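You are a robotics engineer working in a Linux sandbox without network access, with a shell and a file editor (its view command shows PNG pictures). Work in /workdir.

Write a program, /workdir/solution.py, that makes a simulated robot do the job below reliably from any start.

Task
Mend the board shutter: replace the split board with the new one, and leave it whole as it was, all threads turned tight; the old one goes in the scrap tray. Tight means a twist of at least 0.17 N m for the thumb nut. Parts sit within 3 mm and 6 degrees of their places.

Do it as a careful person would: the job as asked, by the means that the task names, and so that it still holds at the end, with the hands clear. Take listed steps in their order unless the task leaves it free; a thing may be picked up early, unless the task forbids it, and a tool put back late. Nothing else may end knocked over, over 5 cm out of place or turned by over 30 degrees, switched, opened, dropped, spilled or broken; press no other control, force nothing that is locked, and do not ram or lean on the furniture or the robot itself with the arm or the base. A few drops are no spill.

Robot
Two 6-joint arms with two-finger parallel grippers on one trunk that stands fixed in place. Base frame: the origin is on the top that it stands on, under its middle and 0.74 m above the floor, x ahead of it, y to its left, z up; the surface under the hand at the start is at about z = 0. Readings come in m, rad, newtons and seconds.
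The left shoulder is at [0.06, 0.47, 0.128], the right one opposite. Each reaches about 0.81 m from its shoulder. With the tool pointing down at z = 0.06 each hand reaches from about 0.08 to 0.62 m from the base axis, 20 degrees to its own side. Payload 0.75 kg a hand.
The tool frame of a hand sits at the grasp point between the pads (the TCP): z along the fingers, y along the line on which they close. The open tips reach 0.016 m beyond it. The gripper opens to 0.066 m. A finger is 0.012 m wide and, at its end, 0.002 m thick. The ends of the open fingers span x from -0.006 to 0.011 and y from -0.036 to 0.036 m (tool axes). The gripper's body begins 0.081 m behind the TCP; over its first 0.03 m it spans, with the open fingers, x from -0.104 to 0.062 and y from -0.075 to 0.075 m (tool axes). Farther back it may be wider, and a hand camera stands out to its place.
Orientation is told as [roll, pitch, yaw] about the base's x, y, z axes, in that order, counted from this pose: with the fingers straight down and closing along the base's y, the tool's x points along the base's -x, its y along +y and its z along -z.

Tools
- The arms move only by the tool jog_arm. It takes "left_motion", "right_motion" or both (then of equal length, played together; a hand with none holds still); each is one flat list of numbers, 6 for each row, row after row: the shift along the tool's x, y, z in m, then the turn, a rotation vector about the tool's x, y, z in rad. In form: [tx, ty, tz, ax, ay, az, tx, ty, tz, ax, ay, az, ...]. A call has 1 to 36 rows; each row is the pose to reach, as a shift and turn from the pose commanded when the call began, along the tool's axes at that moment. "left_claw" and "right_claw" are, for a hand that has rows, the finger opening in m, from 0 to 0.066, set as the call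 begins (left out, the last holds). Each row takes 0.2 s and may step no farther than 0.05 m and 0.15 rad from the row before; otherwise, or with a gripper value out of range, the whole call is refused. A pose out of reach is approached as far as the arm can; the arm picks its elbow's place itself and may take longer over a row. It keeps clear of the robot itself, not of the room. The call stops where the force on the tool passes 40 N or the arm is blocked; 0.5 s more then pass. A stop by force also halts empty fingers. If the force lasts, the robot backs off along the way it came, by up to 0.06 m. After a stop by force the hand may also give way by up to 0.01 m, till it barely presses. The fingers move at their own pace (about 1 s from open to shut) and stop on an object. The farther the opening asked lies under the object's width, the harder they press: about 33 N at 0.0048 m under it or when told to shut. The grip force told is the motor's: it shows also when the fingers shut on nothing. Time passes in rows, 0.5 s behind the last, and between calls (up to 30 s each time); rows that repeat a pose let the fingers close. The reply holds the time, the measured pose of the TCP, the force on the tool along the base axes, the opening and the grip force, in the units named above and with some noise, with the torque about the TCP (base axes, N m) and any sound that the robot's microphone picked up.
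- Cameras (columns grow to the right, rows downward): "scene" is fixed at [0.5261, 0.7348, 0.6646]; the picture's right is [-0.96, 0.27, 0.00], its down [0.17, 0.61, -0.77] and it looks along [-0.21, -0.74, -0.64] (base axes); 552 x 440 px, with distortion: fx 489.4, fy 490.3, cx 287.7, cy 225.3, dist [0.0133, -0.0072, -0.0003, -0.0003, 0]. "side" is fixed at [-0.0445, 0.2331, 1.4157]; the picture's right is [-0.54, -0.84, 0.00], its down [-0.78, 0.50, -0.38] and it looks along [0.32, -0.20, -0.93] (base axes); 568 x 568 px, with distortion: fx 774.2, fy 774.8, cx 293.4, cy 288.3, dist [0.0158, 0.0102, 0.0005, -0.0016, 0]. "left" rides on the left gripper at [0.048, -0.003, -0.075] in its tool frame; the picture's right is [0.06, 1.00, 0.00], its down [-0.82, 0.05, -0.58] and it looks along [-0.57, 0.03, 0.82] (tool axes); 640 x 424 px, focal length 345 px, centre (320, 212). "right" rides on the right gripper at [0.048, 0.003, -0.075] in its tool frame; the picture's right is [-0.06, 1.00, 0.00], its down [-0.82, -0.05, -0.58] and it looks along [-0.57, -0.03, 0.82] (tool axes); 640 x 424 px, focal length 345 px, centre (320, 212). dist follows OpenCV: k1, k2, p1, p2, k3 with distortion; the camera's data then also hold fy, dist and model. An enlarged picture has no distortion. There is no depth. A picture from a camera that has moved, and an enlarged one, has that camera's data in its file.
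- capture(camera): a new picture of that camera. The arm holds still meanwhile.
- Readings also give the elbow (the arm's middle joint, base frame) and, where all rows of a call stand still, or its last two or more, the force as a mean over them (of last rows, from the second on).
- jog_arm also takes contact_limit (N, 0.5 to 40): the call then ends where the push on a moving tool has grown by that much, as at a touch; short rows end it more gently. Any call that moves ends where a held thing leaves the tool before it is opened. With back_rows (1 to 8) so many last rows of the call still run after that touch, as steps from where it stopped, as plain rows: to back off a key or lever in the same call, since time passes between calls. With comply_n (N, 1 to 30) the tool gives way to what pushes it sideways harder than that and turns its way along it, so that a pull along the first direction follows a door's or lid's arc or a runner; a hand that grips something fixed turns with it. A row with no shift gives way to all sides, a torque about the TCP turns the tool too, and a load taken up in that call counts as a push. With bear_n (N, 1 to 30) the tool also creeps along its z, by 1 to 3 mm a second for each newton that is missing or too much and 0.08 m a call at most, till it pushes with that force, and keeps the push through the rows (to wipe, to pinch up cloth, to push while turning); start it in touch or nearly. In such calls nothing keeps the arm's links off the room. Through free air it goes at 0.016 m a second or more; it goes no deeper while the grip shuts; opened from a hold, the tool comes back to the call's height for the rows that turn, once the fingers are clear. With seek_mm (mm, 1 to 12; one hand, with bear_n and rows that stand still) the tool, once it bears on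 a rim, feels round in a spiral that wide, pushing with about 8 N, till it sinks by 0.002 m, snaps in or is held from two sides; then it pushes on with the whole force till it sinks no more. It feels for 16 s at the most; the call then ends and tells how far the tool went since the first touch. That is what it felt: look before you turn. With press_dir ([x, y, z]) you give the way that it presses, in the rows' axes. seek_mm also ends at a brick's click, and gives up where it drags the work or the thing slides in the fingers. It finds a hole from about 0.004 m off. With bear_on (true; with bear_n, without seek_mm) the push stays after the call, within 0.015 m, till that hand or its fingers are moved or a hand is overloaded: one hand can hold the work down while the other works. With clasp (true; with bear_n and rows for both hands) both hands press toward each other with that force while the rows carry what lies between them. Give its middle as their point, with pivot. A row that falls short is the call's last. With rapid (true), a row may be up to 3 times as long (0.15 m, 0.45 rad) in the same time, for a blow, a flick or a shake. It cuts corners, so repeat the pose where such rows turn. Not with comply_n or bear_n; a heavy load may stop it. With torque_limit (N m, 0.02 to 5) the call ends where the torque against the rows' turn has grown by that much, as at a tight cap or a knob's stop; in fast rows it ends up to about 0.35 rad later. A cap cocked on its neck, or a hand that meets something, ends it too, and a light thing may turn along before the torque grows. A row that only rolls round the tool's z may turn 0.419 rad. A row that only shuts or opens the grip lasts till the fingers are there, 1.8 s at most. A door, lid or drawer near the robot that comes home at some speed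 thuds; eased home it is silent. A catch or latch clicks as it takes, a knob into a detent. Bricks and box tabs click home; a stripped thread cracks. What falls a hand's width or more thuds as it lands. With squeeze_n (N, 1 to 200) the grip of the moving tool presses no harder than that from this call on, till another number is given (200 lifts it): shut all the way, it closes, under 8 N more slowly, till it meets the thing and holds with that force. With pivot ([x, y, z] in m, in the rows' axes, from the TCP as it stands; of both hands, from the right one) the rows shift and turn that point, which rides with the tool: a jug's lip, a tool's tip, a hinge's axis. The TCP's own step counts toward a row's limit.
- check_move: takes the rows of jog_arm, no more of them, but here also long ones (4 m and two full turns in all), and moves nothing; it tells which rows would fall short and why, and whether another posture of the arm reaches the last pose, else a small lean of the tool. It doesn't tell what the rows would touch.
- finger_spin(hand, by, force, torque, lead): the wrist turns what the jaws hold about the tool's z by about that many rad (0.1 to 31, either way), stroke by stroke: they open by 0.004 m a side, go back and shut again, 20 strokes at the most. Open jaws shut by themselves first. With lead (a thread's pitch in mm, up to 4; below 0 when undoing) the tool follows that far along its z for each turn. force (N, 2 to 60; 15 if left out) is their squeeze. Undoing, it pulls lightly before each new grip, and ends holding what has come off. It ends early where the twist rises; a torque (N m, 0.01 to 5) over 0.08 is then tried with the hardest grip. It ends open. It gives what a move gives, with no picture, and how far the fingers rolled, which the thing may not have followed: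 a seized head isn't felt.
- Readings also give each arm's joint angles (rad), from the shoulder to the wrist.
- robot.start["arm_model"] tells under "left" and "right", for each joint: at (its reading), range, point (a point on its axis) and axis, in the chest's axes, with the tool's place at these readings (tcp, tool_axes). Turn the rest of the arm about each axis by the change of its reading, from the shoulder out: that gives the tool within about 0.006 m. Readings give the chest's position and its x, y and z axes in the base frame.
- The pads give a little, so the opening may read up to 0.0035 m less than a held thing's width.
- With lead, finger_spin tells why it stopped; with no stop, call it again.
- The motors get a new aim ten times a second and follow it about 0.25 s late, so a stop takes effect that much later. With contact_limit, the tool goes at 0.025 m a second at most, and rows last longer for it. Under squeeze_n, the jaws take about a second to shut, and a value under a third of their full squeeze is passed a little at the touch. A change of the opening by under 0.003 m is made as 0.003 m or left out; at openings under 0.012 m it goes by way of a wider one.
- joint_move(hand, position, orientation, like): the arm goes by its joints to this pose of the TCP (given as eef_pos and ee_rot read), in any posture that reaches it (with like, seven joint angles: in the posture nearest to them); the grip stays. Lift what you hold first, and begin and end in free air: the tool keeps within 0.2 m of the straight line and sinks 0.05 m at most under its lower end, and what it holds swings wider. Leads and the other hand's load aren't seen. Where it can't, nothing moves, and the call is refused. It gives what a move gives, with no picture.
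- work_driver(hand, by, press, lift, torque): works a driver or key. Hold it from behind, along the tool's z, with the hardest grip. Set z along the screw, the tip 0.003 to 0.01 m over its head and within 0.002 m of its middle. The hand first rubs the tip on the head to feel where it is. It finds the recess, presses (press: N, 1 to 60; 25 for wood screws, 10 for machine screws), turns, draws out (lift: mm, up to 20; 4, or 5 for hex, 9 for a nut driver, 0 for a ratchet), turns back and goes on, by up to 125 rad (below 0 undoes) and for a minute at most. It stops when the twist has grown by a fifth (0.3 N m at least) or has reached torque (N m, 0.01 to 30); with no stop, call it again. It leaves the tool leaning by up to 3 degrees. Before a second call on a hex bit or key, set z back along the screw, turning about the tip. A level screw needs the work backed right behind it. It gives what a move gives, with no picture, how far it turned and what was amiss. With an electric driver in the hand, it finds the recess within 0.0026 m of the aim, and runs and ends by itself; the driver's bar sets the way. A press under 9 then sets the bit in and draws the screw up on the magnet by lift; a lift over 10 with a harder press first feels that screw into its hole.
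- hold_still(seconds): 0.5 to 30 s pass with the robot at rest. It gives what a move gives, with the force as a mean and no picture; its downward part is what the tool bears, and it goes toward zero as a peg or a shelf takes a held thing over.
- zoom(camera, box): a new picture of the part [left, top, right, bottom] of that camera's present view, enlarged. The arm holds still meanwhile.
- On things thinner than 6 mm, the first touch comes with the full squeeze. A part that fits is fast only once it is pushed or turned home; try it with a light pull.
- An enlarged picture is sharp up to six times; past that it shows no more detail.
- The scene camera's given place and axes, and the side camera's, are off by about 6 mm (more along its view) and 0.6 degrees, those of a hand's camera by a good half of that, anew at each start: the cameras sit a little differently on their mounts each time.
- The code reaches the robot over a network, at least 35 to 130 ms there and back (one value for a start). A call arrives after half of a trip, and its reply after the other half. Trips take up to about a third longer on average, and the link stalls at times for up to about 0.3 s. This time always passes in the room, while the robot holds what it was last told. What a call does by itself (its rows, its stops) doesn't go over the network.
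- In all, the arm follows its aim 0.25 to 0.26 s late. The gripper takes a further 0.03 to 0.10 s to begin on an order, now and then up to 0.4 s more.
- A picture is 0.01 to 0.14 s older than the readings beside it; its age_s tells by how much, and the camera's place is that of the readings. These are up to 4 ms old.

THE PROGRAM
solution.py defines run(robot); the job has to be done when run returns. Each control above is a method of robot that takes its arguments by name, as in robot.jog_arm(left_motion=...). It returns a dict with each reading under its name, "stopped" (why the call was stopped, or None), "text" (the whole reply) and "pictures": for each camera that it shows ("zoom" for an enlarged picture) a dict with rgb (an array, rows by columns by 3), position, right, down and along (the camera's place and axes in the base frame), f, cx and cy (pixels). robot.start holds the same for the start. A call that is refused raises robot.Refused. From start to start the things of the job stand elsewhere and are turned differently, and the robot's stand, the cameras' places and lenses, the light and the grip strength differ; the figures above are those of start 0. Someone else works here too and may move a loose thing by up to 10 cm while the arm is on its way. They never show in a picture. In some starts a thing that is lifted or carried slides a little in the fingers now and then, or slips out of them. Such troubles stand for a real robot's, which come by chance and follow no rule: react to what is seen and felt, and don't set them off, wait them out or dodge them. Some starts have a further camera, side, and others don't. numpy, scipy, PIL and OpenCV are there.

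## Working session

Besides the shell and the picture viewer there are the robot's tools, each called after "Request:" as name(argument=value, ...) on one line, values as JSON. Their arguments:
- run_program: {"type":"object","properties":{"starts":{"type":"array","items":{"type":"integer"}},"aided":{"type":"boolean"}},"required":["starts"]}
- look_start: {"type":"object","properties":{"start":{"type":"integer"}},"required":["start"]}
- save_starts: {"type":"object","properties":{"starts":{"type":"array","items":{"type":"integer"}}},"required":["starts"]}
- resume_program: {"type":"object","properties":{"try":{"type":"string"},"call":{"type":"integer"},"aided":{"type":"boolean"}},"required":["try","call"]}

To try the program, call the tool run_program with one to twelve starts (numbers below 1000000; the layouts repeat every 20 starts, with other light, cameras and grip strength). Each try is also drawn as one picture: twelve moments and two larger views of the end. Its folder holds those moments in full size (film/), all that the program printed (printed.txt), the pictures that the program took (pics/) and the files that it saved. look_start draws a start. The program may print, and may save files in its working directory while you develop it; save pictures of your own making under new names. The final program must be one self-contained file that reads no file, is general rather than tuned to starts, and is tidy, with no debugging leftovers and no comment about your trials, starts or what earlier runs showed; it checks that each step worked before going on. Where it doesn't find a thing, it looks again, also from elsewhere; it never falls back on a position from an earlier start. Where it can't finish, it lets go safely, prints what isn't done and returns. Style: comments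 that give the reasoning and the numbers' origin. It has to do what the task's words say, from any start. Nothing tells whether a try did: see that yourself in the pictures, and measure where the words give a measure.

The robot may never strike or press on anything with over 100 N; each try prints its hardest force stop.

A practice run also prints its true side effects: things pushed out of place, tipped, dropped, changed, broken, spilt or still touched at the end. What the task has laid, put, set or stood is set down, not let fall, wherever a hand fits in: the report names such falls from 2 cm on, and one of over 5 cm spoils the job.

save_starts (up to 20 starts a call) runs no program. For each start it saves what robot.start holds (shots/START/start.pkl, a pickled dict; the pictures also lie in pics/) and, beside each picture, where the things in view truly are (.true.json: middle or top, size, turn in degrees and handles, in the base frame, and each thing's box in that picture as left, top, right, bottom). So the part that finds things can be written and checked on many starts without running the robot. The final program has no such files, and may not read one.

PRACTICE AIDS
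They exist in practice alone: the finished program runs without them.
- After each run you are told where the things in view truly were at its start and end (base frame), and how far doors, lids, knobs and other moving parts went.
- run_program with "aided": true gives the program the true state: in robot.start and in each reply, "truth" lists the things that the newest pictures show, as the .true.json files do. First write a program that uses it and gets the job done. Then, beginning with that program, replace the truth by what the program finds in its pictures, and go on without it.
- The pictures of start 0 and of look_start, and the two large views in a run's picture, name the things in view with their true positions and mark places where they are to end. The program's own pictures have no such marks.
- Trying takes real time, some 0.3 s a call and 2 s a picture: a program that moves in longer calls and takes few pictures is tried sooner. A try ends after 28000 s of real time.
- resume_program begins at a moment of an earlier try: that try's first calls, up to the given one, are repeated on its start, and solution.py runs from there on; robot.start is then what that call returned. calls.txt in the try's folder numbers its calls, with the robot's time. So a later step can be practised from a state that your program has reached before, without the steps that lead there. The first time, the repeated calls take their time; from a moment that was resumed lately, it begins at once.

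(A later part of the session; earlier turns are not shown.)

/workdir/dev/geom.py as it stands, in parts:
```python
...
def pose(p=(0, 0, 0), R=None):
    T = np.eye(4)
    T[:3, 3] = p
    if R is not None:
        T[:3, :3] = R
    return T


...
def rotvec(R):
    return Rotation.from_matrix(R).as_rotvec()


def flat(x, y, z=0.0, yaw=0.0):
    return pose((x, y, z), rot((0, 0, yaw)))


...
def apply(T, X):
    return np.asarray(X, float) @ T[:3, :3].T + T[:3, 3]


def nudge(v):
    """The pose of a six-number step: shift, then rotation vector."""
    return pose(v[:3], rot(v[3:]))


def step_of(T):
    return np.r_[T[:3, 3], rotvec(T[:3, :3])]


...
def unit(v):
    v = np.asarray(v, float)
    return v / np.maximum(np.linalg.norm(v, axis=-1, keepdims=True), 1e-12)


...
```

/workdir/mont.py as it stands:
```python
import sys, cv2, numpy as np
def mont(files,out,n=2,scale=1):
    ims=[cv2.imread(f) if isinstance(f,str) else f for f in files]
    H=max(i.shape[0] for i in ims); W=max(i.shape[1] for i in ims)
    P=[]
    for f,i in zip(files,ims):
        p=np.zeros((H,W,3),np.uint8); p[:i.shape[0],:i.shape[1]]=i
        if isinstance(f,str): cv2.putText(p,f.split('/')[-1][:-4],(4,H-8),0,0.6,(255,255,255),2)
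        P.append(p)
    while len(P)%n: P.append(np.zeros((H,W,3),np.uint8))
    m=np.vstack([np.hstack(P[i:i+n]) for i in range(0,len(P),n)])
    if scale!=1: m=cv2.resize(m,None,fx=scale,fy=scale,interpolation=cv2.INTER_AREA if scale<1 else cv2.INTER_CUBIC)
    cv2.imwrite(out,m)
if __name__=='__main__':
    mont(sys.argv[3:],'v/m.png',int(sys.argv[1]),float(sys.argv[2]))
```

```bash
cd /workdir; cat > dev/vision.py <<'E'
from dev.geom import *


# ---------------------------------------------------------------- pictures and edges

def greenness(c):
    return (c[..., 1] - c[..., 0]) / (c[..., 1] + c[..., 0] + 12)


def blueness(c):
    return (c[..., 2] + 3) / (c.sum(-1) + 9)


def brightness(c):
    return np.log(c.sum(-1) / 3 + 12)


def goldness(c):
    return np.log(np.maximum((c[..., 0] + c[..., 1]) / 2 - c[..., 2], 0) + 15)


# For each kind of edge: a colour measure that falls from the inside to the outside, and the least fall that counts.
KINDS = {
    'green': (greenness, 0.05),
    'bright': (brightness, 0.12),
    'dark': (lambda c: -brightness(c), 0.2),
    'gold': (goldness, 0.25),
    'bore': (lambda c: -goldness(c), 0.3),
    'iron': (blueness, 0.02),
}


class View:
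    """One picture, with the hand's pose and opening as they were read with it."""

    def __init__(self, pic):
        self.img = pic['rgb'].astype(np.float32)
        self.h, self.w = self.img.shape[:2]
        self.f = pic['f']
        self.c = np.array([pic['cx'], pic['cy']]) - 0.5  # pixel centres lie on whole numbers here
        self.free = np.ones((self.h, self.w), bool)

    def project(self, Y):
        return Y[..., :2] / np.maximum(Y[..., 2:], 1e-3) * self.f + self.c

    def ray(self, uv):
        uv = np.asarray(uv, float)
        return np.concatenate([(uv - self.c) / self.f, np.ones(uv.shape[:-1] + (1,))], -1)

    def sees(self, Y, margin=4):
        uv = self.project(Y)
        ok = (Y[:, 2] > 0.02) & (uv > margin).all(1) & (uv < (self.w - 1 - margin, self.h - 1 - margin)).all(1)
        ij = np.where(ok[:, None], np.rint(uv), 0).astype(int)
        return ok & self.free[ij[:, 1], ij[:, 0]]

    def sample(self, uv):
        grid = uv.reshape(len(uv), -1, 2).astype(np.float32)
        out = cv2.remap(self.img, grid, None, cv2.INTER_LINEAR, borderMode=cv2.BORDER_REPLICATE)
        return out.reshape(uv.shape[:-1] + (3,))

    def find_edges(self, uv, normal, kinds, reach):
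        """Along each normal, the offset in pixels of the nearest good edge of its kind, and whether there is one."""
        n = len(uv)
        s = np.arange(-np.ceil(reach) - 4, np.ceil(reach) + 4.01, 0.5)
        side = np.c_[-normal[:, 1], normal[:, 0]]
        grid = uv[:, None, None] + s[:, None, None] * normal[:, None, None] + np.arange(-2, 3)[:, None] * side[:, None, None]
        colour = self.sample(grid).mean(2)
        fall = np.zeros((n, len(s)))
        for kind in set(kinds):
            measure, least = KINDS[kind]
            v = measure(colour[kinds == kind])
            fall[kinds == kind, 4:-4] = (v[:, :-8] - v[:, 8:]) / least
        slope = np.zeros((n, len(s)))
        slope[:, 2:-2] = np.linalg.norm(colour[:, 4:] - colour[:, :-4], axis=2)
        peak = (slope >= np.roll(slope, 1, 1)) & (slope > np.roll(slope, -1, 1)) & (slope > 4) & (np.abs(s) <= reach)
        score = np.where(peak & (fall > 1), np.minimum(fall, 2.5) * np.exp(-(s / reach) ** 2), 0)
        k = np.clip(score.argmax(1), 4, len(s) - 5)
        i = np.arange(n)
        a, b, c = slope[i, k - 1], slope[i, k], slope[i, k + 1]
        fine = 0.25 * (a - c) / np.minimum(a - 2 * b + c, -1e-6)
        return s[k] + np.clip(fine, -0.5, 0.5), score.max(1) > 0


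class Edges:
    """Points on a thing's edges: place, direction along the edge, a direction out of the thing, kind and weight."""

    def __init__(self):
        self.rows = []

    def add(self, X, along, out, kind, sigma):
        """One edge. Its points share most of their error (sigma, in m), so together they count as few."""
        X = np.atleast_2d(X)
        self.rows.append((X, np.broadcast_to(along, X.shape), np.broadcast_to(out, X.shape),
                          np.full(len(X), kind, 'U8'), np.full(len(X), sigma), np.full(len(X), len(self.rows))))

    def line(self, a, b, out, kind, sigma, gap=0.004):
        a, b = np.asarray(a, float), np.asarray(b, float)
        n = max(int(np.linalg.norm(b - a) / gap), 2)
        self.add(a + (b - a) * ((np.arange(n) + 0.5) / n)[:, None], unit(b - a), out, kind, sigma)

    def arc(self, centre, r, kind, sigma, a0=0.0, a1=2 * np.pi, n=24):
        a = a0 + (a1 - a0) * (np.arange(n) + 0.5) / n
        out = np.c_[np.cos(a), np.sin(a), 0 * a]
        self.add(np.asarray(centre) + r * out, np.c_[-out[:, 1], out[:, 0], 0 * a], out, kind, sigma)

    def arrays(self):
        return [np.concatenate(c) for c in zip(*self.rows)]


def blocked(eye, X, lo, hi):
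    """Whether the box lo..hi lies between each point X and the eye."""
    d = eye - X
    d = np.where(np.abs(d) < 1e-9, 1e-9, d)
    t0, t1 = (np.asarray(lo) - X) / d, (np.asarray(hi) - X) / d
    return np.maximum(np.minimum(t0, t1).max(1), 0) < np.minimum(np.maximum(t0, t1).min(1), 1)


class Fit:
    """A thing's pose in the camera, with the information (inverse covariance) of a step in the thing's own axes."""

    def __init__(self, T, info, share, count):
        self.T, self.info, self.share, self.count = T, info, share, count


def match(view, T, shape, screens, reach):
    """Pair the shape's visible edge points (at pose T in the camera) with edges in the picture."""
    eye = inv(T)[:3, 3]
    edges = Edges()
    shape.outline(edges, eye, view.f)
    X, along, out, kinds, sigma, group = edges.arrays()
    Y = apply(T, X)
    ok = view.sees(Y)
    for lo, hi in shape.covers:
        ok &= ~blocked(eye, X, lo, hi)
    for S, boxes in screens:
        Si = inv(S)
        for lo, hi in boxes:
            ok &= ~blocked(apply(Si, eye), apply(Si, X), lo, hi)
    X, along, out, kinds, sigma, group, Y = (a[ok] for a in (X, along, out, kinds, sigma, group, Y))
    if len(X) < 6:
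        return None
    uv = view.project(Y)
    t = unit(view.project(apply(T, X + 1e-4 * along)) - uv)
    normal = np.c_[t[:, 1], -t[:, 0]]
    normal *= np.sign(((view.project(apply(T, X + 1e-4 * out)) - uv) * normal).sum(1))[:, None]
    d, found = view.find_edges(uv, normal, kinds, reach)
    # An edge is good to 0.3 px plus its model's error, and counts as three independent points at most.
    px = np.hypot(0.3, sigma * view.f / Y[:, 2])
    crowd = np.maximum(np.bincount(group)[group] / 3, 1)
    return X, uv + d[:, None] * normal, normal, found, px, crowd


def fit(view, T, shape, prior, screens=(), reaches=(8, 4, 2.5, 2.5), home=None):
    """Refine a shape's pose T in the camera. prior is the information of a step from home (T, if left out);
    screens are (pose in the shape's axes, boxes) of things that may hide it."""
    home = T if home is None else home
    for reach in reaches:
        m = match(view, T, shape, screens, reach)
        if m is None:
            return Fit(home, np.zeros((6, 6)), 0.0, 0)
        X, target, normal, found, px, crowd = m
        for _ in range(4):
            Y = apply(T, X)
            r = ((view.project(Y) - target) * normal).sum(1)
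            g = view.f / Y[:, 2:] * np.c_[normal, -(normal * Y[:, :2]).sum(1) / Y[:, 2]] @ T[:3, :3]
            J = np.c_[g, np.cross(X, g)]
            scale = np.maximum(px, reach / 4)
            w = found / (1 + (r / (1.5 * scale)) ** 2) ** 2 / (scale ** 2 * crowd)
            info = J.T @ (J * w[:, None])
            T = T @ nudge(-np.linalg.solve(info + prior, J.T @ (w * r) + prior @ step_of(inv(home) @ T)))
    good = found & (np.abs(r) < np.maximum(1.2, 2 * px))
    result = Fit(T, info, good.mean(), int(good.sum()))
    result.debug = (view.project(apply(T, X)), target, good, r)
    return result


def spread(*sigmas):
    """The information matrix of independent errors of these sizes."""
    return np.diag(1 / np.array(sigmas, float) ** 2)


def adjoint(T):
    """Carries a step in the axes of T into the axes that T is given in."""
    R, p = T[:3, :3], T[:3, 3]
    A = np.zeros((6, 6))
    A[:3, :3] = A[3:, 3:] = R
    A[:3, 3:] = np.cross(p, R.T).T
    return A


def slab_outline(edges, eye, f, lo, hi, kind, sigma, bevel, creases=True):
    """The edges of a box seen from above: top edges against the background, or foot and crease where a side shows."""
    for axis in (0, 1):
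        for sign, at in ((-1, lo[axis]), (1, hi[axis])):
            out = np.eye(3)[axis] * sign
            a, b = np.array(lo, float), np.array(hi, float)
            a[axis] = b[axis] = at
            a[1 - axis] += 0.003
            b[1 - axis] -= 0.003
            front = (eye[axis] - at) * sign
            height = eye[2] - hi[2]
            # A rounded edge shows its outline a little inside the sharp corner.
            slant = np.arctan2(abs(front), height)
            inset = bevel * (1 - 1 / (np.cos(slant) + np.sin(slant)))
            side_px = f * (hi[2] - lo[2]) * front / (front ** 2 + height ** 2)
            if side_px < 0.5:
                shift = inset * (out + [0, 0, 1])
                edges.line([*a[:2], hi[2]] - shift, [*b[:2], hi[2]] - shift, out, kind, sigma)
            elif side_px > 4:
                shift = inset * (out - [0, 0, 1])
                edges.line([*a[:2], lo[2]] - shift, [*b[:2], lo[2]] - shift, out, kind, 2 * sigma)
                if creases:
                    shift = 0.3 * bevel * (out + [0, 0, 1])
                    edges.line([*a[:2], hi[2]] - shift, [*b[:2], hi[2]] - shift, out, 'bright', 2 * sigma)
E
cat > dev/tools.py <<'E'
import pickle
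from dev.vision import *
from mont import mont
def draw(view,fits,scale=1.5,gain=1.0):
    im=cv2.resize((np.clip((view.img/255)**0.7*gain,0,1)*255).astype(np.uint8)[:,:,::-1],None,fx=scale,fy=scale,interpolation=cv2.INTER_CUBIC)
    for F in fits:
        if not hasattr(F,'debug'): continue
        for u,ok in zip(F.debug[0],F.debug[2]):
            cv2.circle(im,tuple(int(x) for x in ((u+.5)*scale-.5)*16),20,(255,255,0) if ok else (0,0,255),-1,cv2.LINE_AA,4)
    return im
def read_pose(r,h): return pose(r[h+'_eef_pos'],Rotation.from_euler('xyz',r[h+'_ee_rot']).as_matrix()@DOWN)
def cam_pose(p):
    u,_,vt=np.linalg.svd(np.c_[p['right'],p['down'],p['along']]); return pose(p['position'],u@vt)
E
cat > /tmp/a.py <<'E'
from dev.tools import *
import sys
np.set_printoptions(suppress=True,linewidth=160)
MOUNT={}
for h,sg in(('left',1),('right',-1)):
    MOUNT[h]=pose((0.0479,-sg*0.003,-0.0747),rot((0,0,-sg*0.0597))@rot((0,-0.6129,0))@rot((0,0,np.pi/2)))
CAL={(0,'right'):[-0.91,1.15,2.34,2.02,-2.86,4.17],(0,'left'):[0.71,-0.62,2.06,-7.31,2.06,-0.21],(6,'right'):[-3.02,-4.38,-1.52,-2.99,1.64,1.21],(6,'left'):[2.83,3.55,0.22,0.06,5.65,-0.05]}
def mask(V,C,g):
    m=np.zeros((V.h,V.w),np.uint8)
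    for sg in(-1,1):
        for P in([[.0087,0,.016],[-.0012,0,.016],[.0087,.002,.016],[-.0209,.0054,-.04],[.0201,.0259,-.04],[-.03,.0254,-.04],[-.0262,.0068,-.055],[-.03,.05,-.055]],
                 [[.0201,.0259,-.04],[.0201,.008,-.04],[.0201,.07,-.04],[-.03,.07,-.04],[-.03,.02,-.04]]):
            u=V.project(apply(inv(C),(np.array(P)+[0,g/2,0])*[1,sg,1]))
            cv2.fillConvexPoly(m,cv2.convexHull(np.int32(u)),1)
    V.free=cv2.dilate(m,np.ones((11,11),np.uint8))==0
class Sh:
    covers=[]
    for y in(-.105,.105):
        covers.append(((-.13,y-.0185,.0445),(.108,y+.0185,.049)))
        for x in(-.071,.071): covers.append(((x-.014,y-.014,.049),(x+.014,y+.014,.0635)))
    covers.append(((-.0285,-.171,.03),(.0285,.171,.0445)))
    for x in(-.071,.071): covers.append(((x-.026,-.168,.031),(x+.026,.168,.043)))
    def outline(s,E,eye,f):
        for x in(-.071,.071):
            slab_outline(E,eye,f,(x-.0275,-.17,.03),(x+.0275,.17,.044),'green',0.0001,0.001)
            for y in(-.105,.105):
                E.arc((x,y,.064),.0031,'bore',0.0001,n=12); E.arc((x,y,.064),.0118,'gold',0.0003,n=24)
S=flat(.3,-.055); res={}
out=[]
for s in(0,6):
    log=pickle.load(open(f'runs/003_start{s}/log.pkl','rb'))
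    corr={'left':np.eye(4),'right':np.eye(4)}
    for i,e in enumerate([e for e in log if e[0]=='capture']):
        h=e[1]['camera']; r=e[2]; V=View(r['pictures'][h]); c=np.array(CAL[s,h])*1e-3
        C=pose(c[:3])@MOUNT[h]@pose(R=rot(c[3:])); mask(V,C,r[h+'_finger_gap'])
        Hr=cam_pose(r['pictures'][h])@inv(MOUNT[h])
        best=None
        for d in [np.zeros(6)]+[np.r_[np.random.randn(3)*.004,np.random.randn(3)*.03] for _ in range(25)]:
            H=pose(Hr[:3,3]+corr[h][:3,3],corr[h][:3,:3]@Hr[:3,:3])@nudge(d)
            T=inv(H@C)@S; A=adjoint(inv(H)@S)
            F=fit(V,T,Sh(),A.T@spread(.01,.01,.01,.06,.06,.06)@A,reaches=(25,15,8,4,2.5,2.5))
            if best is None or F.count*F.share>best.count*best.share: best=F
            if best.share>0.8: break
        F=best; H=S@inv(F.T)@inv(C); corr[h]=pose(H[:3,3]-Hr[:3,3],H[:3,:3]@Hr[:3,:3].T)
        A=adjoint(inv(S)@H); info=A.T@F.info@A; sd=np.sqrt(np.diag(np.linalg.inv(info+np.eye(6))))
        if s==6 and h=='right' or s==0 and h=='left' and i<60: print(s,h,i,np.round(Hr[:3,3],3),np.round(r[h+'_ee_rot'],1),'%.2f'%F.share,F.count,np.round(step_of(corr[h])*1e3,1),np.round(sd*1e3,1))
        res.setdefault((s,h),[]).append(dict(H=H,Hr=Hr,info=info,q=r[h+'_joint angles'],share=F.share,cmd=e[1]['cmd'][h],F=r[h+'_wrist_force']))
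        if s==6 and i in(1,4,23,26): out.append(draw(V,[F]))
    res[s]=log[0][2]['arm_model']
pickle.dump(res,open('/tmp/poses.pkl','wb'))
mont(out,'v/m.png',2)
E
time python3 - < /tmp/a.py; cp /tmp/a.py dev/posefit0.py
```

```text
0 left 36 [0.2   0.053 0.26 ] [ 0. -0. -0.] 0.97 283 [  1.9  -0.3   0.3  -2.6 -23.8  15.7] [0.8 1.1 0.8 4.3 3.8 1.7]
0 left 37 [ 0.202 -0.016  0.262] [ 0. -0. -0.] 0.97 339 [  1.2  -0.8   0.2  -4.  -19.8  23.2] [0.7 0.9 0.4 3.2 3.  1.6]
0 left 38 [ 0.203 -0.017  0.172] [ 0.  0. -0.] 0.86 351 [  1.3  -1.    0.6  -2.2 -24.4  12.7] [0.3 0.5 0.3 2.5 2.  1.3]
0 left 39 [0.2   0.085 0.146] [ 0. -0. -0.] 0.97 249 [  2.3  -0.7   0.6  -3.  -21.8   6. ] [0.2 0.5 0.6 3.9 2.9 1.5]
0 left 40 [0.23  0.086 0.104] [-0. -0.  0.] 0.91 174 [  1.7  -0.5   0.7  -1.1 -21.    3.3] [0.1 0.3 0.3 3.4 2.1 1.2]
0 left 41 [0.258 0.089 0.101] [-0. -0.  0.] 0.88 134 [  1.8  -0.6   0.2   2.3 -23.4   2.2] [0.2 0.3 0.3 4.4 2.4 1.3]
0 left 42 [0.231 0.087 0.096] [ 0.  0. -0.] 0.92 167 [  1.7  -0.8   0.7  -0.  -21.    2.6] [0.1 0.2 0.3 3.2 2.  1.2]
0 left 43 [0.228 0.115 0.098] [0. 0. 0.] 0.89 142 [  1.9  -1.    0.4   1.7 -21.5   1.5] [0.1 0.3 0.3 4.4 1.9 1.4]
0 left 44 [0.231 0.091 0.102] [-0. -0.  0.] 0.92 168 [  1.7  -0.5   0.7  -0.3 -21.1   2.7] [0.1 0.3 0.3 3.5 2.1 1.3]
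0 left 45 [0.232 0.061 0.103] [-0. -0.  0.] 0.96 208 [  1.4  -0.7   0.8  -1.1 -20.5   4. ] [0.1 0.2 0.3 2.7 2.  1.2]
0 left 46 [0.228 0.085 0.096] [0. 0. 0.] 0.92 174 [  1.7  -1.    0.9  -0.4 -20.7   2.6] [0.1 0.2 0.3 3.2 2.  1.2]
0 left 47 [0.229 0.085 0.096] [ 0.  -0.   0.3] 0.91 149 [  1.6  -1.    0.8   2.1 -20.9   2.8] [0.1 0.2 0.3 3.6 2.  1.4]
0 left 48 [0.228 0.087 0.095] [ 0. -0.  0.] 0.90 168 [  1.4  -0.9   0.9  -0.3 -19.9   2.6] [0.1 0.2 0.3 3.2 2.  1.2]
0 left 49 [0.228 0.088 0.096] [ 0.   0.  -0.3] 0.92 198 [  1.7  -1.    0.5  -0.7 -21.8   4.5] [0.1 0.2 0.3 3.1 1.8 1.2]
0 left 50 [0.229 0.089 0.096] [ 0. -0. -0.] 0.92 168 [  1.6  -0.8   0.8  -0.6 -20.2   2.1] [0.1 0.2 0.3 3.3 2.  1.2]
0 left 51 [0.228 0.09  0.102] [ 0.   0.2 -0. ] 0.93 129 [  1.8  -0.2  -0.4   6.6 -22.3   4.5] [0.2 0.2 0.4 3.6 2.6 1.6]
0 left 52 [0.231 0.088 0.096] [0. 0. 0.] 0.92 169 [  1.7  -0.9   0.9  -0.1 -20.5   2.3] [0.1 0.2 0.3 3.2 2.  1.2]
0 left 53 [0.23  0.087 0.097] [ 0.  -0.2  0. ] 0.89 141 [  1.6  -1.8   1.2  -3.5 -20.3   0. ] [0.2 0.2 0.3 3.5 2.  1.4]
0 left 54 [0.228 0.089 0.101] [-0. -0. -0.] 0.93 178 [  1.7  -0.6   1.    0.  -21.4   2.6] [0.1 0.2 0.3 3.3 2.1 1.2]
0 left 55 [0.23  0.091 0.101] [ 0.2 -0.   0. ] 0.89 144 [  2.1  -1.1   1.   -0.6 -24.2   2.7] [0.1 0.3 0.3 4.  2.3 1.3]
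0 left 56 [0.229 0.087 0.096] [ 0. -0.  0.] 0.92 171 [  1.7  -0.9   0.9  -0.5 -20.3   2.3] [0.1 0.2 0.3 3.2 2.  1.2]
0 left 57 [0.229 0.087 0.097] [-0.2 -0.   0. ] 0.92 202 [  1.2  -0.7   0.5   0.7 -18.1   0.5] [0.1 0.2 0.3 3.1 2.  1.2]
0 left 58 [0.23  0.09  0.101] [-0. -0.  0.] 0.90 166 [  1.5  -0.9   0.7  -2.5 -20.4   2.4] [0.1 0.2 0.3 3.4 2.1 1.2]
0 left 59 [0.37  0.089 0.102] [-0. -0.  0.] 0.97 99 [  1.7  -0.5   0.4   6.2 -14.3   5.6] [0.4 0.4 0.3 6.  6.4 2.3]
6 right 0 [ 0.202 -0.16   0.258] [-0.  0.  0.] 0.92 278 [ -4.5  -2.8   3.9  28.5  82.5 -59.6] [0.9 1.2 1.  4.9 4.3 2.3]
6 right 1 [ 0.202 -0.059  0.26 ] [-0. -0. -0.] 0.95 347 [ -1.9  -6.    4.6  27.6  84.3 -49.4] [0.7 1.1 0.4 3.6 3.1 2.3]
6 right 2 [ 0.203 -0.055  0.178] [-0. -0. -0.] 0.95 279 [ -2.   -5.    5.1  28.5  87.4 -69.5] [0.3 0.7 0.3 2.4 2.  2.1]
6 right 3 [ 0.201 -0.158  0.149] [-0.  0.  0.] 0.96 295 [ -4.5  -3.5   4.4  36.8  83.6 -86.1] [0.3 0.5 0.8 3.5 4.  1.7]
6 right 4 [ 0.23  -0.158  0.105] [ 0. -0.  0.] 0.97 191 [ -4.   -3.2   4.9  41.1  83.4 -97.9] [0.2 0.3 0.6 2.9 3.2 1.6]
6 right 5 [ 0.258 -0.163  0.1  ] [-0.  0.  0.] 0.95 192 [ -3.4  -2.3   4.6  43.7  81.1 -96.4] [0.2 0.2 0.5 3.2 3.3 1.4]
6 right 6 [ 0.232 -0.161  0.098] [-0.  0.  0.] 0.95 181 [ -3.7  -2.5   4.1  41.4  79.9 -98.7] [0.2 0.2 0.5 2.8 3.1 1.6]
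6 right 7 [ 0.231 -0.134  0.1  ] [-0. -0.  0.] 0.96 200 [ -3.5  -3.1   4.3  37.3  80.1 -98.6] [0.2 0.3 0.5 2.3 2.8 1.7]
6 right 8 [ 0.229 -0.158  0.098] [-0.  0.  0.] 0.96 182 [ -3.7  -2.9   4.3  40.3  80.5 -98.6] [0.2 0.2 0.5 2.9 3.1 1.7]
6 right 9 [ 0.229 -0.187  0.099] [-0.  0.  0.] 0.96 161 [ -4.   -2.3   3.7  42.9  76.5 -99. ] [0.2 0.3 0.5 3.6 3.1 1.6]
6 right 10 [ 0.23  -0.163  0.101] [ 0. -0.  0.] 0.96 181 [ -4.1  -3.2   4.5  41.1  80.1 -97.5] [0.2 0.2 0.5 3.  3.  1.6]
6 right 11 [ 0.23  -0.163  0.1  ] [-0.  -0.   0.3] 0.92 219 [ -3.9  -2.5   3.4  38.9  76.1 -99.2] [0.2 0.2 0.5 2.9 2.7 1.5]
6 right 12 [ 0.23  -0.163  0.1  ] [-0.  0.  0.] 0.96 182 [ -3.9  -2.8   4.2  41.   80.  -97.7] [0.2 0.2 0.5 2.9 3.1 1.6]
6 right 13 [ 0.231 -0.162  0.1  ] [ 0.  -0.  -0.3] 0.89 146 [ -4.   -2.6   3.8  39.8  77.6 -98.9] [0.2 0.2 0.6 3.1 3.7 1.7]
6 right 14 [ 0.231 -0.162  0.1  ] [ 0. -0. -0.] 0.96 181 [ -3.9  -2.8   4.2  42.   81.  -98.9] [0.2 0.2 0.5 2.9 3.1 1.6]
6 right 15 [ 0.227 -0.161  0.1  ] [-0.   0.2  0. ] 0.91 159 [ -3.2  -0.5   5.7  33.9  67.9 -95.1] [0.2 0.2 0.5 2.7 3.5 1.5]
6 right 16 [ 0.232 -0.16   0.098] [-0.  0.  0.] 0.95 183 [ -3.8  -2.7   4.4  41.3  80.5 -98.2] [0.2 0.2 0.5 2.9 3.1 1.7]
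6 right 17 [ 0.231 -0.159  0.098] [-0.  -0.2 -0. ] 0.94 177 [  -4.    -5.6    0.9   40.4   75.7 -102.2] [0.1 0.2 0.3 2.8 2.  1.4]
6 right 18 [ 0.227 -0.161  0.101] [ 0. -0.  0.] 0.93 237 [ -3.6  -3.    4.1  39.4  79.5 -97.2] [0.1 0.2 0.4 2.9 2.6 1.3]
6 right 19 [ 0.229 -0.158  0.099] [ 0.2 -0.   0. ] 0.95 207 [ -1.6  -2.5   4.8  44.5  83.2 -99.1] [0.2 0.2 0.5 2.7 2.7 1.5]
6 right 20 [ 0.23  -0.163  0.1  ] [ 0. -0. -0.] 0.94 177 [ -4.1  -2.8   4.4  41.2  80.2 -97.8] [0.2 0.2 0.5 3.  3.1 1.6]
6 right 21 [ 0.23  -0.163  0.101] [-0.2 -0.  -0. ] 0.95 174 [ -5.1  -3.3   2.8  37.3  70.6 -97.4] [0.2 0.2 0.6 3.  3.4 1.7]
6 right 22 [ 0.229 -0.158  0.098] [-0. -0. -0.] 0.97 185 [ -3.8  -2.9   4.6  40.3  80.9 -98.1] [0.2 0.2 0.5 2.9 3.1 1.7]
6 right 23 [ 0.368 -0.16   0.1  ] [ 0.  0. -0.] 0.98 118 [ -2.1  -1.9   3.6  49.5  71.8 -91.7] [0.4 0.4 0.5 6.8 6.6 2.1]
6 right 24 [ 0.369 -0.16   0.1  ] [0.  0.  1.6] 0.79 184 [ -2.5  -1.3   3.2  57.6  67.3 -91.3] [0.3 0.2 0.4 2.3 1.5 1.2]
6 right 25 [ 0.303 -0.16   0.117] [0.  0.  1.6] 0.87 367 [ -3.7  -1.7   3.4  49.3  72.5 -90.6] [0.1 0.2 0.2 1.9 1.  0.9]
6 right 26 [ 0.302 -0.059  0.1  ] [0.  0.  1.6] 0.86 241 [ -2.5  -3.8   4.6  40.6  80.2 -84.2] [0.4 0.2 0.2 1.8 1.7 1.3]
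6 right 27 [ 0.302 -0.056  0.19 ] [0.  0.  1.6] 0.95 216 [ -2.1  -4.1   4.5  40.9  82.1 -60.4] [0.8 0.8 0.4 4.  3.5 2.1]
6 right 28 [ 0.303 -0.056  0.192] [-0.  0.  0.] 0.96 138 [ -1.6  -5.    4.5  44.8  81.3 -58.6] [ 1.9  8.9  1.2 30.6 11.6 14.9]
6 right 29 [ 0.303 -0.055  0.124] [ 0.   0.  -1.6] 0.91 255 [ -2.1  -4.6   4.1  40.5  77.6 -78.7] [0.4 0.3 0.2 2.2 2.1 1.5]
6 right 30 [ 0.302 -0.057  0.121] [-0. -0. -0.] 1.00 106 [ -1.2  -4.6   7.6  39.3  98.4 -80.1] [ 88.4 995.4  37.4  18.2  18.3  12.4]
6 right 31 [ 0.227 -0.161  0.099] [ 0. -0. -0.] 0.91 208 [ -3.8  -2.9   3.8  41.7  78.  -98.8] [0.1 0.2 0.4 2.9 2.3 1.3]
6 right 32 [ 0.228 -0.161  0.099] [ 0. -0. -0.] 0.89 187 [ -3.9  -3.1   4.   41.9  79.1 -98.7] [0.1 0.3 0.4 3.  2.2 1.3]
6 right 33 [ 0.228 -0.161  0.099] [ 0. -0. -0.] 0.88 166 [ -3.8  -2.9   4.1  41.5  79.4 -99.2] [0.1 0.3 0.4 3.1 2.2 1.4]
6 right 34 [ 0.227 -0.161  0.099] [ 0. -0. -0.] 0.87 97 [ -3.6  -3.2   3.9  47.8  78.5 -96.6] [0.1 0.5 0.4 5.1 2.6 2.3]
6 right 35 [ 0.227 -0.161  0.099] [ 0. -0. -0.] 0.93 235 [ -3.6  -2.8   4.   40.5  78.9 -98.2] [0.1 0.2 0.4 2.8 2.6 1.3]
real	0m10.072s
user	0m9.720s
sys	0m0.368s
```

View /workdir/v/m.png

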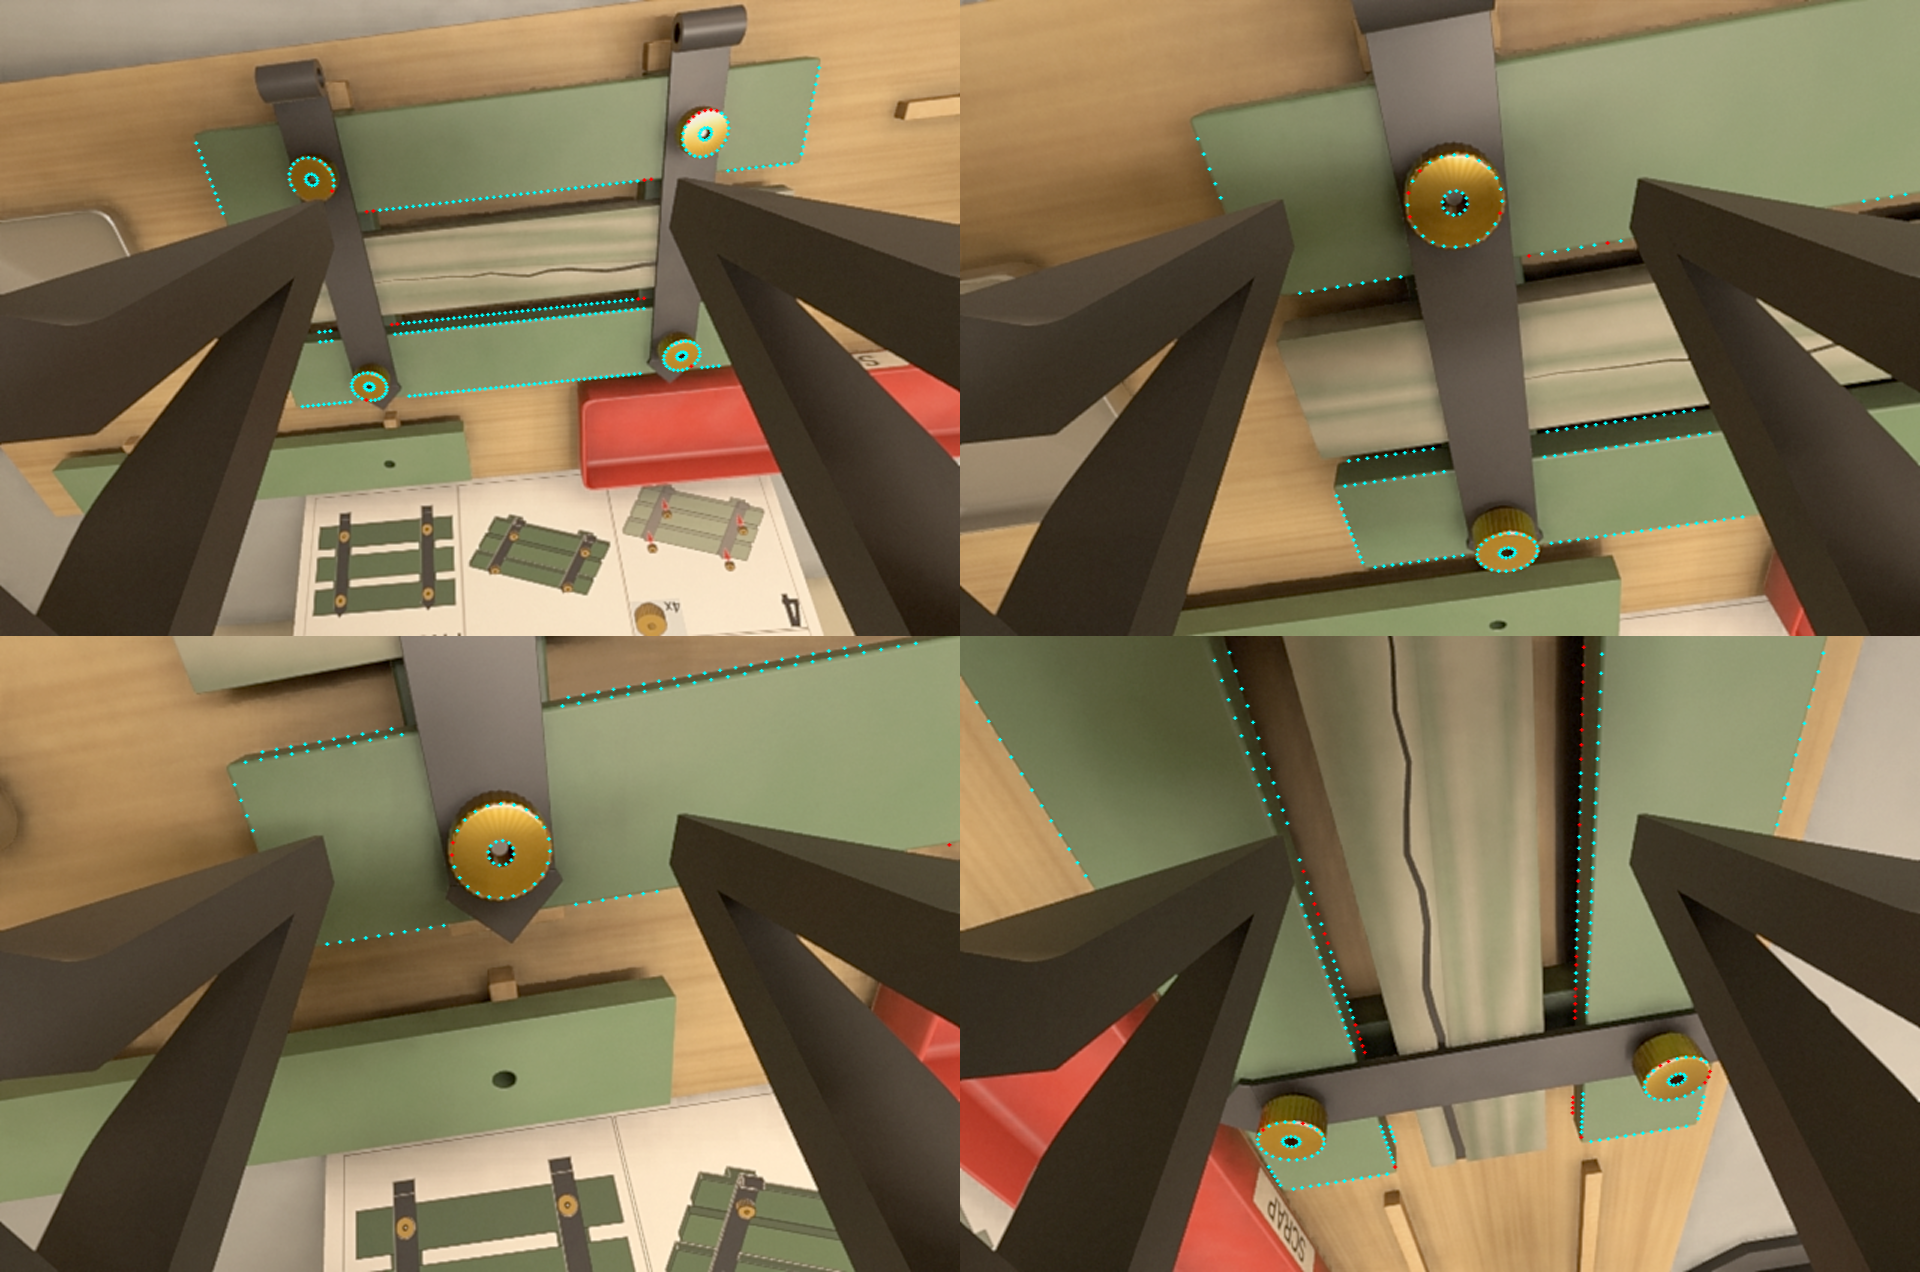

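```bash
cd /workdir; cat > /tmp/a.py <<'E'
from dev.tools import *
from scipy.optimize import least_squares
np.set_printoptions(suppress=True,linewidth=160)
res=pickle.load(open('/tmp/poses.pkl','rb'))
J6=[0,1,3,4,5,6]
class Chain:
    def __init__(s,m):
        s.at=np.array(m['at'])[J6]; s.p=np.array(m['point'])[J6]+[0,0,.128]; s.a=unit(np.array(m['axis'])[J6])
        u,_,vt=np.linalg.svd(np.array(m['tool_axes']).T); s.T=pose(np.array(m['tcp'])+[0,0,.128],u@vt)
    def fk(s,q,full=False):
        T=np.eye(4); P=[];A=[]
        for d,p,a in zip(q-s.at,s.p,s.a):
            P.append(apply(T,p)); A.append(T[:3,:3]@a)
            R=rot(a*d); T=T@pose(p-R@p,R)
        return (T@s.T,np.array(P),np.array(A)) if full else T@s.T
    def ik(s,H,q):
        for _ in range(6):
            T,P,A=s.fk(q,True); J=np.c_[np.cross(A,T[:3,3]-P),A].T
            q=q+np.linalg.solve(J,np.r_[H[:3,3]-T[:3,3],rotvec(H[:3,:3]@T[:3,:3].T)])
        return q
    def tau(s,q):
        T,P,A=s.fk(q,True)
        ms=[(1,(P[1]+P[2])/2,.8),(2,(P[2]+P[3])/2,.35),(3,(P[3]+P[4])/2,.4),(4,(P[4]+P[5])/2,.2),(5,apply(T,[0,0,-.1]),.6)]
        return np.array([sum(A[j]@np.cross(c-P[j],[0,0,-9.8*m]) for k,c,m in ms if k>=j) for j in range(6)])
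for s in(0,6):
  for h in('right','left'):
    ch=Chain(res[s][h]); D=[d for d in res[s,h] if d['share']>.75]
    for d in D:
        d['q6']=ch.ik(d['Hr'],np.array(d['q'])[J6]); d['tau']=ch.tau(d['q6']); d['L']=np.linalg.cholesky(d['info']+np.eye(6)*1e-3).T
        d['lag']=np.clip((ch.ik(pose(*d['cmd']),d['q6'])-d['q6'])/.005,-1,1)
    print(s,h,'ik-vs-read',np.round(np.abs([d['q6']-np.array(d['q'])[J6] for d in D]).max(0),4))
    for name,sig in dict(off=[.1]*6+[1e-6]*6+[1e-6]*6+[1e-6]*6+[1e-6]*6,
                         cam=[.1]*6+[.001]*3+[.003]*3+[1e-6]*6+[1e-6]*6+[1e-6]*6,
                         sag=[.1]*6+[.001]*3+[.003]*3+[.02]*6+[1e-6]*6+[1e-6]*6,
                         base=[.1]*6+[.001]*3+[.003]*3+[.02]*6+[.005]*6+[1e-6]*6,
                         lag=[.1]*6+[.001]*3+[.003]*3+[.02]*6+[.005]*6+[.002 if h=='right' else 1e-6]*6).items():
        sig=np.array(sig)
        def err(v):
            v=v*sig
            return np.array([step_of(inv(d['H'])@nudge(v[18:24])@ch.fk(d['q6']+v[:6]+v[12:18]*d['tau']+v[24:30]*d['lag'])@nudge(v[6:12])) for d in D])
        def r(v): return np.r_[np.concatenate([d['L']@e for d,e in zip(D,err(v))]),v]
        o=least_squares(r,np.zeros(30),max_nfev=6); e=err(o.x); v=o.x*sig
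        print(' ',name,'chi %.2f'%np.sqrt(np.mean(o.fun**2)),'med',np.round(np.median(np.abs(e),0)*1e3,2))
        if name in('cam','sag','lag'): print('     ',np.round(v*1e3,1)[sig>1e-5])
E
time python3 - < /tmp/a.py; cp /tmp/a.py dev/kinfit0.py
```

```text
0 right ik-vs-read [0.0031 0.003  0.0032 0.0048 0.0043 0.007 ]
  off chi 1.96 med [0.12 0.28 0.32 0.86 2.03 0.5 ]
  cam chi 1.38 med [0.11 0.17 0.25 1.18 1.98 0.42]
      [ -8.5  -0.3   9.6  17.3  -6.4 -12.1  -0.5  -0.1  -1.8  -1.8  -0.9  -0. ]
  sag chi 1.22 med [0.1  0.14 0.24 0.78 1.83 0.37]
      [ -8.4  -5.3   6.8  17.1  -7.5 -12.2  -0.6  -0.   -1.2  -0.9   0.1  -0.   -0.    0.4   1.3  10.5  -6.7   0. ]
  base chi 1.06 med [0.08 0.14 0.16 1.07 0.74 0.36]
  lag chi 0.98 med [0.08 0.12 0.15 1.14 0.72 0.36]
      [ -7.5  -1.9  10.2  18.9  -7.4 -11.5  -0.5   0.1  -0.5  -1.    0.1  -0.   -0.    0.1  -0.1   6.8   1.    0.    0.7  -0.8  -0.1  -1.3  -3.4   0.3   0.2  -0.2
  -0.2  -0.3   0.   -0. ]
0 left ik-vs-read [ 0.0015  6.1379 12.272   0.0112  6.1259  0.0174]
  off chi 4.07 med [0.25 0.31 0.27 3.13 2.34 0.67]
  cam chi 3.65 med [0.15 0.2  0.39 0.51 2.67 0.35]
      [  8.1  -5.8  10.6 -22.9 -16.1  18.8  -0.8  -0.9  -0.8  -2.    0.5  -0. ]
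  sag chi 3.30 med [0.1  0.13 0.36 1.39 2.54 0.32]
      [  7.7   3.4 -27.9 -22.1 -13.   18.1  -0.5  -0.4  -1.6   0.   -1.4  -0.   -0.   -0.7   9.8  -8.9 -12.9   0.1]
  base chi 3.19 med [0.13 0.16 0.3  0.8  2.01 0.33]
  lag chi 3.19 med [0.13 0.16 0.3  0.8  2.01 0.33]
      [  6.8 -35.2 -18.2 -21.9  -7.8  17.   -0.3  -0.2   0.3   1.7  -3.2  -0.   -0.    0.4   9.1   5.4  -6.2   0.   -0.3  -0.4  -8.6  19.   10.1   0. ]
6 right ik-vs-read [0.0014 0.0032 0.0065 0.0048 0.0043 0.003 ]
  off chi 3.02 med [0.5  0.7  0.72 7.78 6.12 2.16]
  cam chi 2.19 med [0.2  0.31 0.74 4.83 6.33 1.23]
      [-34.5 -10.6   6.9  85.2  12.8  30.3  -1.1  -0.6  -1.   -5.9   1.2   0. ]
  sag chi 2.05 med [0.18 0.29 0.62 3.01 5.63 1.19]
      [-35.1 -23.5  21.2  85.5  15.9  29.7  -1.3  -0.5   1.2  -4.3   2.7   0.   -0.    1.4  -4.4  21.9  15.   -0. ]
  base chi 1.05 med [0.15 0.13 0.3  1.48 1.9  0.63]
  lag chi 0.99 med [0.13 0.11 0.3  1.61 1.83 0.73]
      [-26.6 -10.7   2.   80.9  11.7  39.1  -0.3  -0.   -0.2  -2.3   0.4   0.   -0.    0.4   0.2   5.1   4.3   0.    0.9  -2.5   3.8   6.9   8.8   0.2   0.2   0.1
  -0.   -0.1   0.4  -0. ]
6 left ik-vs-read [0.0021 0.0081 0.0189 0.0039 0.0117 0.0035]
  off chi 2.67 med [0.29 0.21 0.26 3.2  0.72 0.89]
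  cam chi 2.04 med [0.19 0.28 0.24 3.03 1.23 0.5 ]
      [  1.4  -4.7  10.   19.8 -24.6  38.3   0.6  -0.3  -1.1   3.   -5.1  -0. ]
  sag chi 1.83 med [0.19 0.23 0.27 2.26 1.4  0.36]
      [  1.6  -4.8 -11.9  19.5 -23.6  38.2   0.6  -0.2  -0.4   3.1  -4.8  -0.   -0.   -0.2   6.1  16.1 -11.    0. ]
  base chi 1.15 med [0.13 0.14 0.18 1.39 0.73 0.42]
  lag chi 1.15 med [0.13 0.14 0.18 1.39 0.73 0.42]
      [ -2.3  -2.4 -15.   17.7 -27.6  33.3  -0.4  -0.3  -1.    1.3  -2.1  -0.   -0.   -0.5   5.5   3.1  -8.1  -0.   -4.    1.5  -1.6   4.8   3.2   2. ]
real	0m20.582s
user	0m20.448s
sys	0m0.100s
```

```bash
cd /workdir; cat > /tmp/a.py <<'E'
src=open('dev/kinfit0.py').read().split('for s in(0,6)')[0]; exec(src)
for s in(0,6):
    log=pickle.load(open(f'runs/003_start{s}/log.pkl','rb')); h='right'; ch=Chain(res[s][h]); prev=None; pc=None
    for n,(name,k,r) in enumerate(log[:105]):
        if name not in('jog_arm','hold_still'): continue
        q=np.array(r[h+'_joint angles'])[J6]; H=read_pose(r,h); C=pose(*k['cmd'][h])
        T,P,A=ch.fk(q,True); J=np.c_[np.cross(A,T[:3,3]-P),A].T
        lag=np.linalg.solve(J,np.r_[C[:3,3]-H[:3,3],rotvec(C[:3,:3]@H[:3,:3].T)])
        if prev is not None and (s==0 and (n<36 or n>62) or s==6 and n<24): print(n,k['tag'][:6].ljust(6),' '.join('%5d'%x for x in (q-prev)*1e3),'| lag',' '.join('%5.1f'%x for x in lag*1e3))
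        prev=q
E
python3 - < /tmp/a.py
```

```text
2          287   -89   302    -5  -226   284 | lag   0.4  -7.0  -1.7   4.9   5.4   7.8
4           96   337  -449    -4   109    97 | lag   2.0   8.4 -17.9   7.2   4.6   7.4
6            0     4   272     0  -264     2 | lag   0.4 -14.4   8.4   7.5  -6.3   4.9
8          -94  -300   494     0  -201   -87 | lag  -4.6 -18.8  17.2   6.6  -5.5  -6.4
10          -76    73    63     2  -154   -76 | lag  -1.7   4.0  11.8   5.0  -5.4  -3.6
12          -70    47   -44     2    10   -72 | lag  -3.5   6.0  -7.2   4.8   1.7  -5.4
14           66   -27    46     1   -14    68 | lag   2.4 -13.4   9.4   3.7  -2.1   0.8
16           38    64   -90     0    23    38 | lag   3.3   2.5  -6.3   2.4   1.6   0.4
18          -26   -62    88     0   -21   -28 | lag  -8.5 -15.6  14.1   3.5  -4.7  -9.9
20          -49   -81    98     0   -20   -49 | lag  -3.3 -14.3  13.1   2.8  -3.0  -4.5
22           34    55   -74     0    16    35 | lag   6.3   8.4 -10.7   3.0   1.6   3.1
24            3     4    -3     0     0  -289 | lag   3.3   5.5  -7.8   1.6   0.9  -5.4
26            0     0    -2     0    -2   285 | lag   3.8   5.4  -6.9   0.8   4.3   8.4
28            0     2     0     0     4   302 | lag   3.6   3.7  -6.3   1.6   0.8   6.0
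30            2     0    -2     0     0  -290 | lag   1.3   3.6  -5.0   1.6  -1.2  -4.4
32          -86    61   -67   168   117  -152 | lag  -6.7  10.1 -12.3   7.8   8.8  -5.7
34           82   -49    57  -163  -116   144 | lag   5.5  -9.3   7.0  -3.7  -1.8   3.1
64           18  -368   616     0  -251     8 | lag   5.6 -14.3  14.3   4.6  -3.4   3.8
65 ax0 1      0    -3     4     0     0     1 | lag   3.7  -8.8   8.5   4.6  -3.1   1.8
66 ax0 1      0     0     0     0     0     0 | lag   1.0  -7.2   6.5   4.6  -2.6  -0.9
67 ax0 1      0     0     0     0     0     0 | lag  -1.3  -5.5   4.2   4.6  -2.1  -3.2
68 ax0 1      0    -2     0     0     0    -1 | lag  -3.8  -3.9   2.5   4.6  -2.0  -5.6
69 ax0 1      0     0     0     0     0    -2 | lag  -6.2  -2.4   0.6   4.6  -1.6  -4.1
70 ax0 -1     0     0     0     0     0     0 | lag  -3.5  -4.0   2.7   4.6  -2.0  -1.4
71 ax0 -1     0     0     0     0    -2     0 | lag  -1.3  -4.7   3.5   4.9   1.4  -0.3
72 ax0 -1     0     0     0     0     0     0 | lag   1.2  -6.1   5.4   4.9   0.9   2.2
73 ax0 -1     0     0     5     0    -2     2 | lag   2.8  -7.7   3.1   4.6   1.3   2.9
74 ax0 -1     1     0     2     0     0     1 | lag   4.2  -8.9   2.8   4.6   2.7   2.3
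75 ax0 -1     0     0     0     0     0     2 | lag   6.4 -10.2   4.5   4.6   2.3   4.5
76 ax0 -1     6    -2     4     0    -2     4 | lag   3.8 -10.2   3.0   4.6   3.8   1.9
77 ax1 1      0     0     0     0     0     0 | lag   5.2  -7.6  -0.4   4.6   4.6   3.2
78 ax1 1      0     0     0     0     0     0 | lag   6.8  -5.0  -3.5   2.7   4.1   5.7
79 ax1 1      4     0     0     0     2     4 | lag   3.3  -2.0  -6.6   3.7   2.5   1.8
80 ax1 1      0     0    -2     0     0     0 | lag   4.5   0.6  -9.6   3.7   2.9   3.0
81 ax1 1      0     0    -4     0     2     0 | lag   5.1   3.0  -9.1   4.6   2.6   3.2
82 ax1 -1     0     0     0     0     0     0 | lag   3.9   0.8  -5.8   3.5   3.3   2.4
83 ax1 -1     2     0     0     0     0     0 | lag   2.5  -1.9  -2.4   3.5   2.5   1.1
84 ax1 -1     0     0     0     0    -2     0 | lag   1.3  -4.9   1.6   3.5   1.6  -0.1
85 ax1 -1     0     0     0     0     0     2 | lag  -1.1  -7.3   4.7   5.4   1.8  -3.4
86 ax1 -1     0     0     4     0    -2     0 | lag  -1.3  -9.6   4.0   3.5   3.9  -0.8
87 ax1 -1     0     0     2     0     0     0 | lag  -3.1 -11.2   4.6   4.5   3.1  -3.0
88 ax1 -1     0    -3     0     0     0     0 | lag  -4.3 -12.1   7.9   4.5   0.7  -4.2
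89 ax2 1      0    -1     2     0     0     0 | lag  -3.7 -11.0   4.7   3.5   4.6  -3.2
90 ax2 1      0    -2     0     0     0     0 | lag  -3.3 -11.1   2.5   3.5   6.8  -2.8
91 ax2 1      0    -2     0     0     4    -2 | lag  -3.9 -11.4   1.2   3.6   4.1  -4.4
92 ax2 1      0    -1     0     0     2     0 | lag  -4.8 -10.9  -1.4   5.5   7.0  -6.2
93 ax2 1      0    -4     0     0     4     0 | lag  -3.4  -8.9  -2.9   3.6   5.6  -3.9
94 ax2 -1     0     0     0     0     0     0 | lag  -3.4  -7.5  -1.0   3.6   2.3  -3.9
95 ax2 -1    -2     0     0     0    -2     0 | lag  -3.8  -5.4   0.4   4.5   1.6  -3.6
96 ax2 -1     0     0     0     0     0     0 | lag  -3.8  -4.1   2.3   4.5  -1.7  -3.6
97 ax2 -1     0     0     0     0    -4     0 | lag  -3.6  -2.7   3.5   4.8   1.6  -3.6
98 ax2 -1     0     0     2     0    -4     0 | lag  -3.0  -2.2   6.1   3.8   0.2  -2.6
99 ax2 -1     0     0     2     0    -3     0 | lag  -3.7   0.1   4.6   4.7   2.1  -3.7
100 ax2 -1     0     0     1     0    -4     0 | lag  -3.5   1.5   5.0   4.2   1.2  -3.2
101            0     0     0     0     0    -2 | lag  -2.8   2.0   4.0   4.2   1.7  -2.5
102            0     0     2     0     0     0 | lag  -3.1   1.9   3.4   4.7   1.5  -3.0
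103            0     0     0     0     0     0 | lag  -2.9   1.9   2.7   4.7   2.3  -2.9
104            0     0     0     0     0     0 | lag  -2.9   2.4   1.6   4.7   2.8  -2.9
2          274  -114   184     0   -82   273 | lag   2.0 -11.3   8.6   4.7  -7.2   6.5
4           98   334  -440     0   100   103 | lag   3.8  10.5 -19.6   3.6   5.1   2.4
6            0     0   266     0  -264     2 | lag   4.6 -11.4  13.1   4.2  -7.7   0.3
8          -93  -302   502     1  -203   -95 | lag  -2.3 -12.8  13.8   3.0  -7.4  -3.0
10          -74    75    62     0  -153   -74 | lag  -2.6   8.9   8.1   2.1  -5.8  -3.4
12          -72    49   -42     2     7   -74 | lag  -2.3   6.4  -9.2   0.5  -1.6  -2.5
14           64   -31    47     0   -14    64 | lag   7.3  -9.4   4.2   0.8  -0.1   8.0
16           38    63   -90    -2    24    40 | lag   5.4   9.2 -13.2   2.9   3.2   4.2
18          -24   -61    84     0   -23   -26 | lag  -6.5 -11.2   7.6   2.6  -0.8  -5.6
20          -44   -77    95     0   -18   -44 | lag  -7.6 -13.0  12.6   2.2  -3.0  -6.6
22           31    56   -76     0    16    33 | lag   4.1  10.4 -11.5   3.8   3.0   4.5
```

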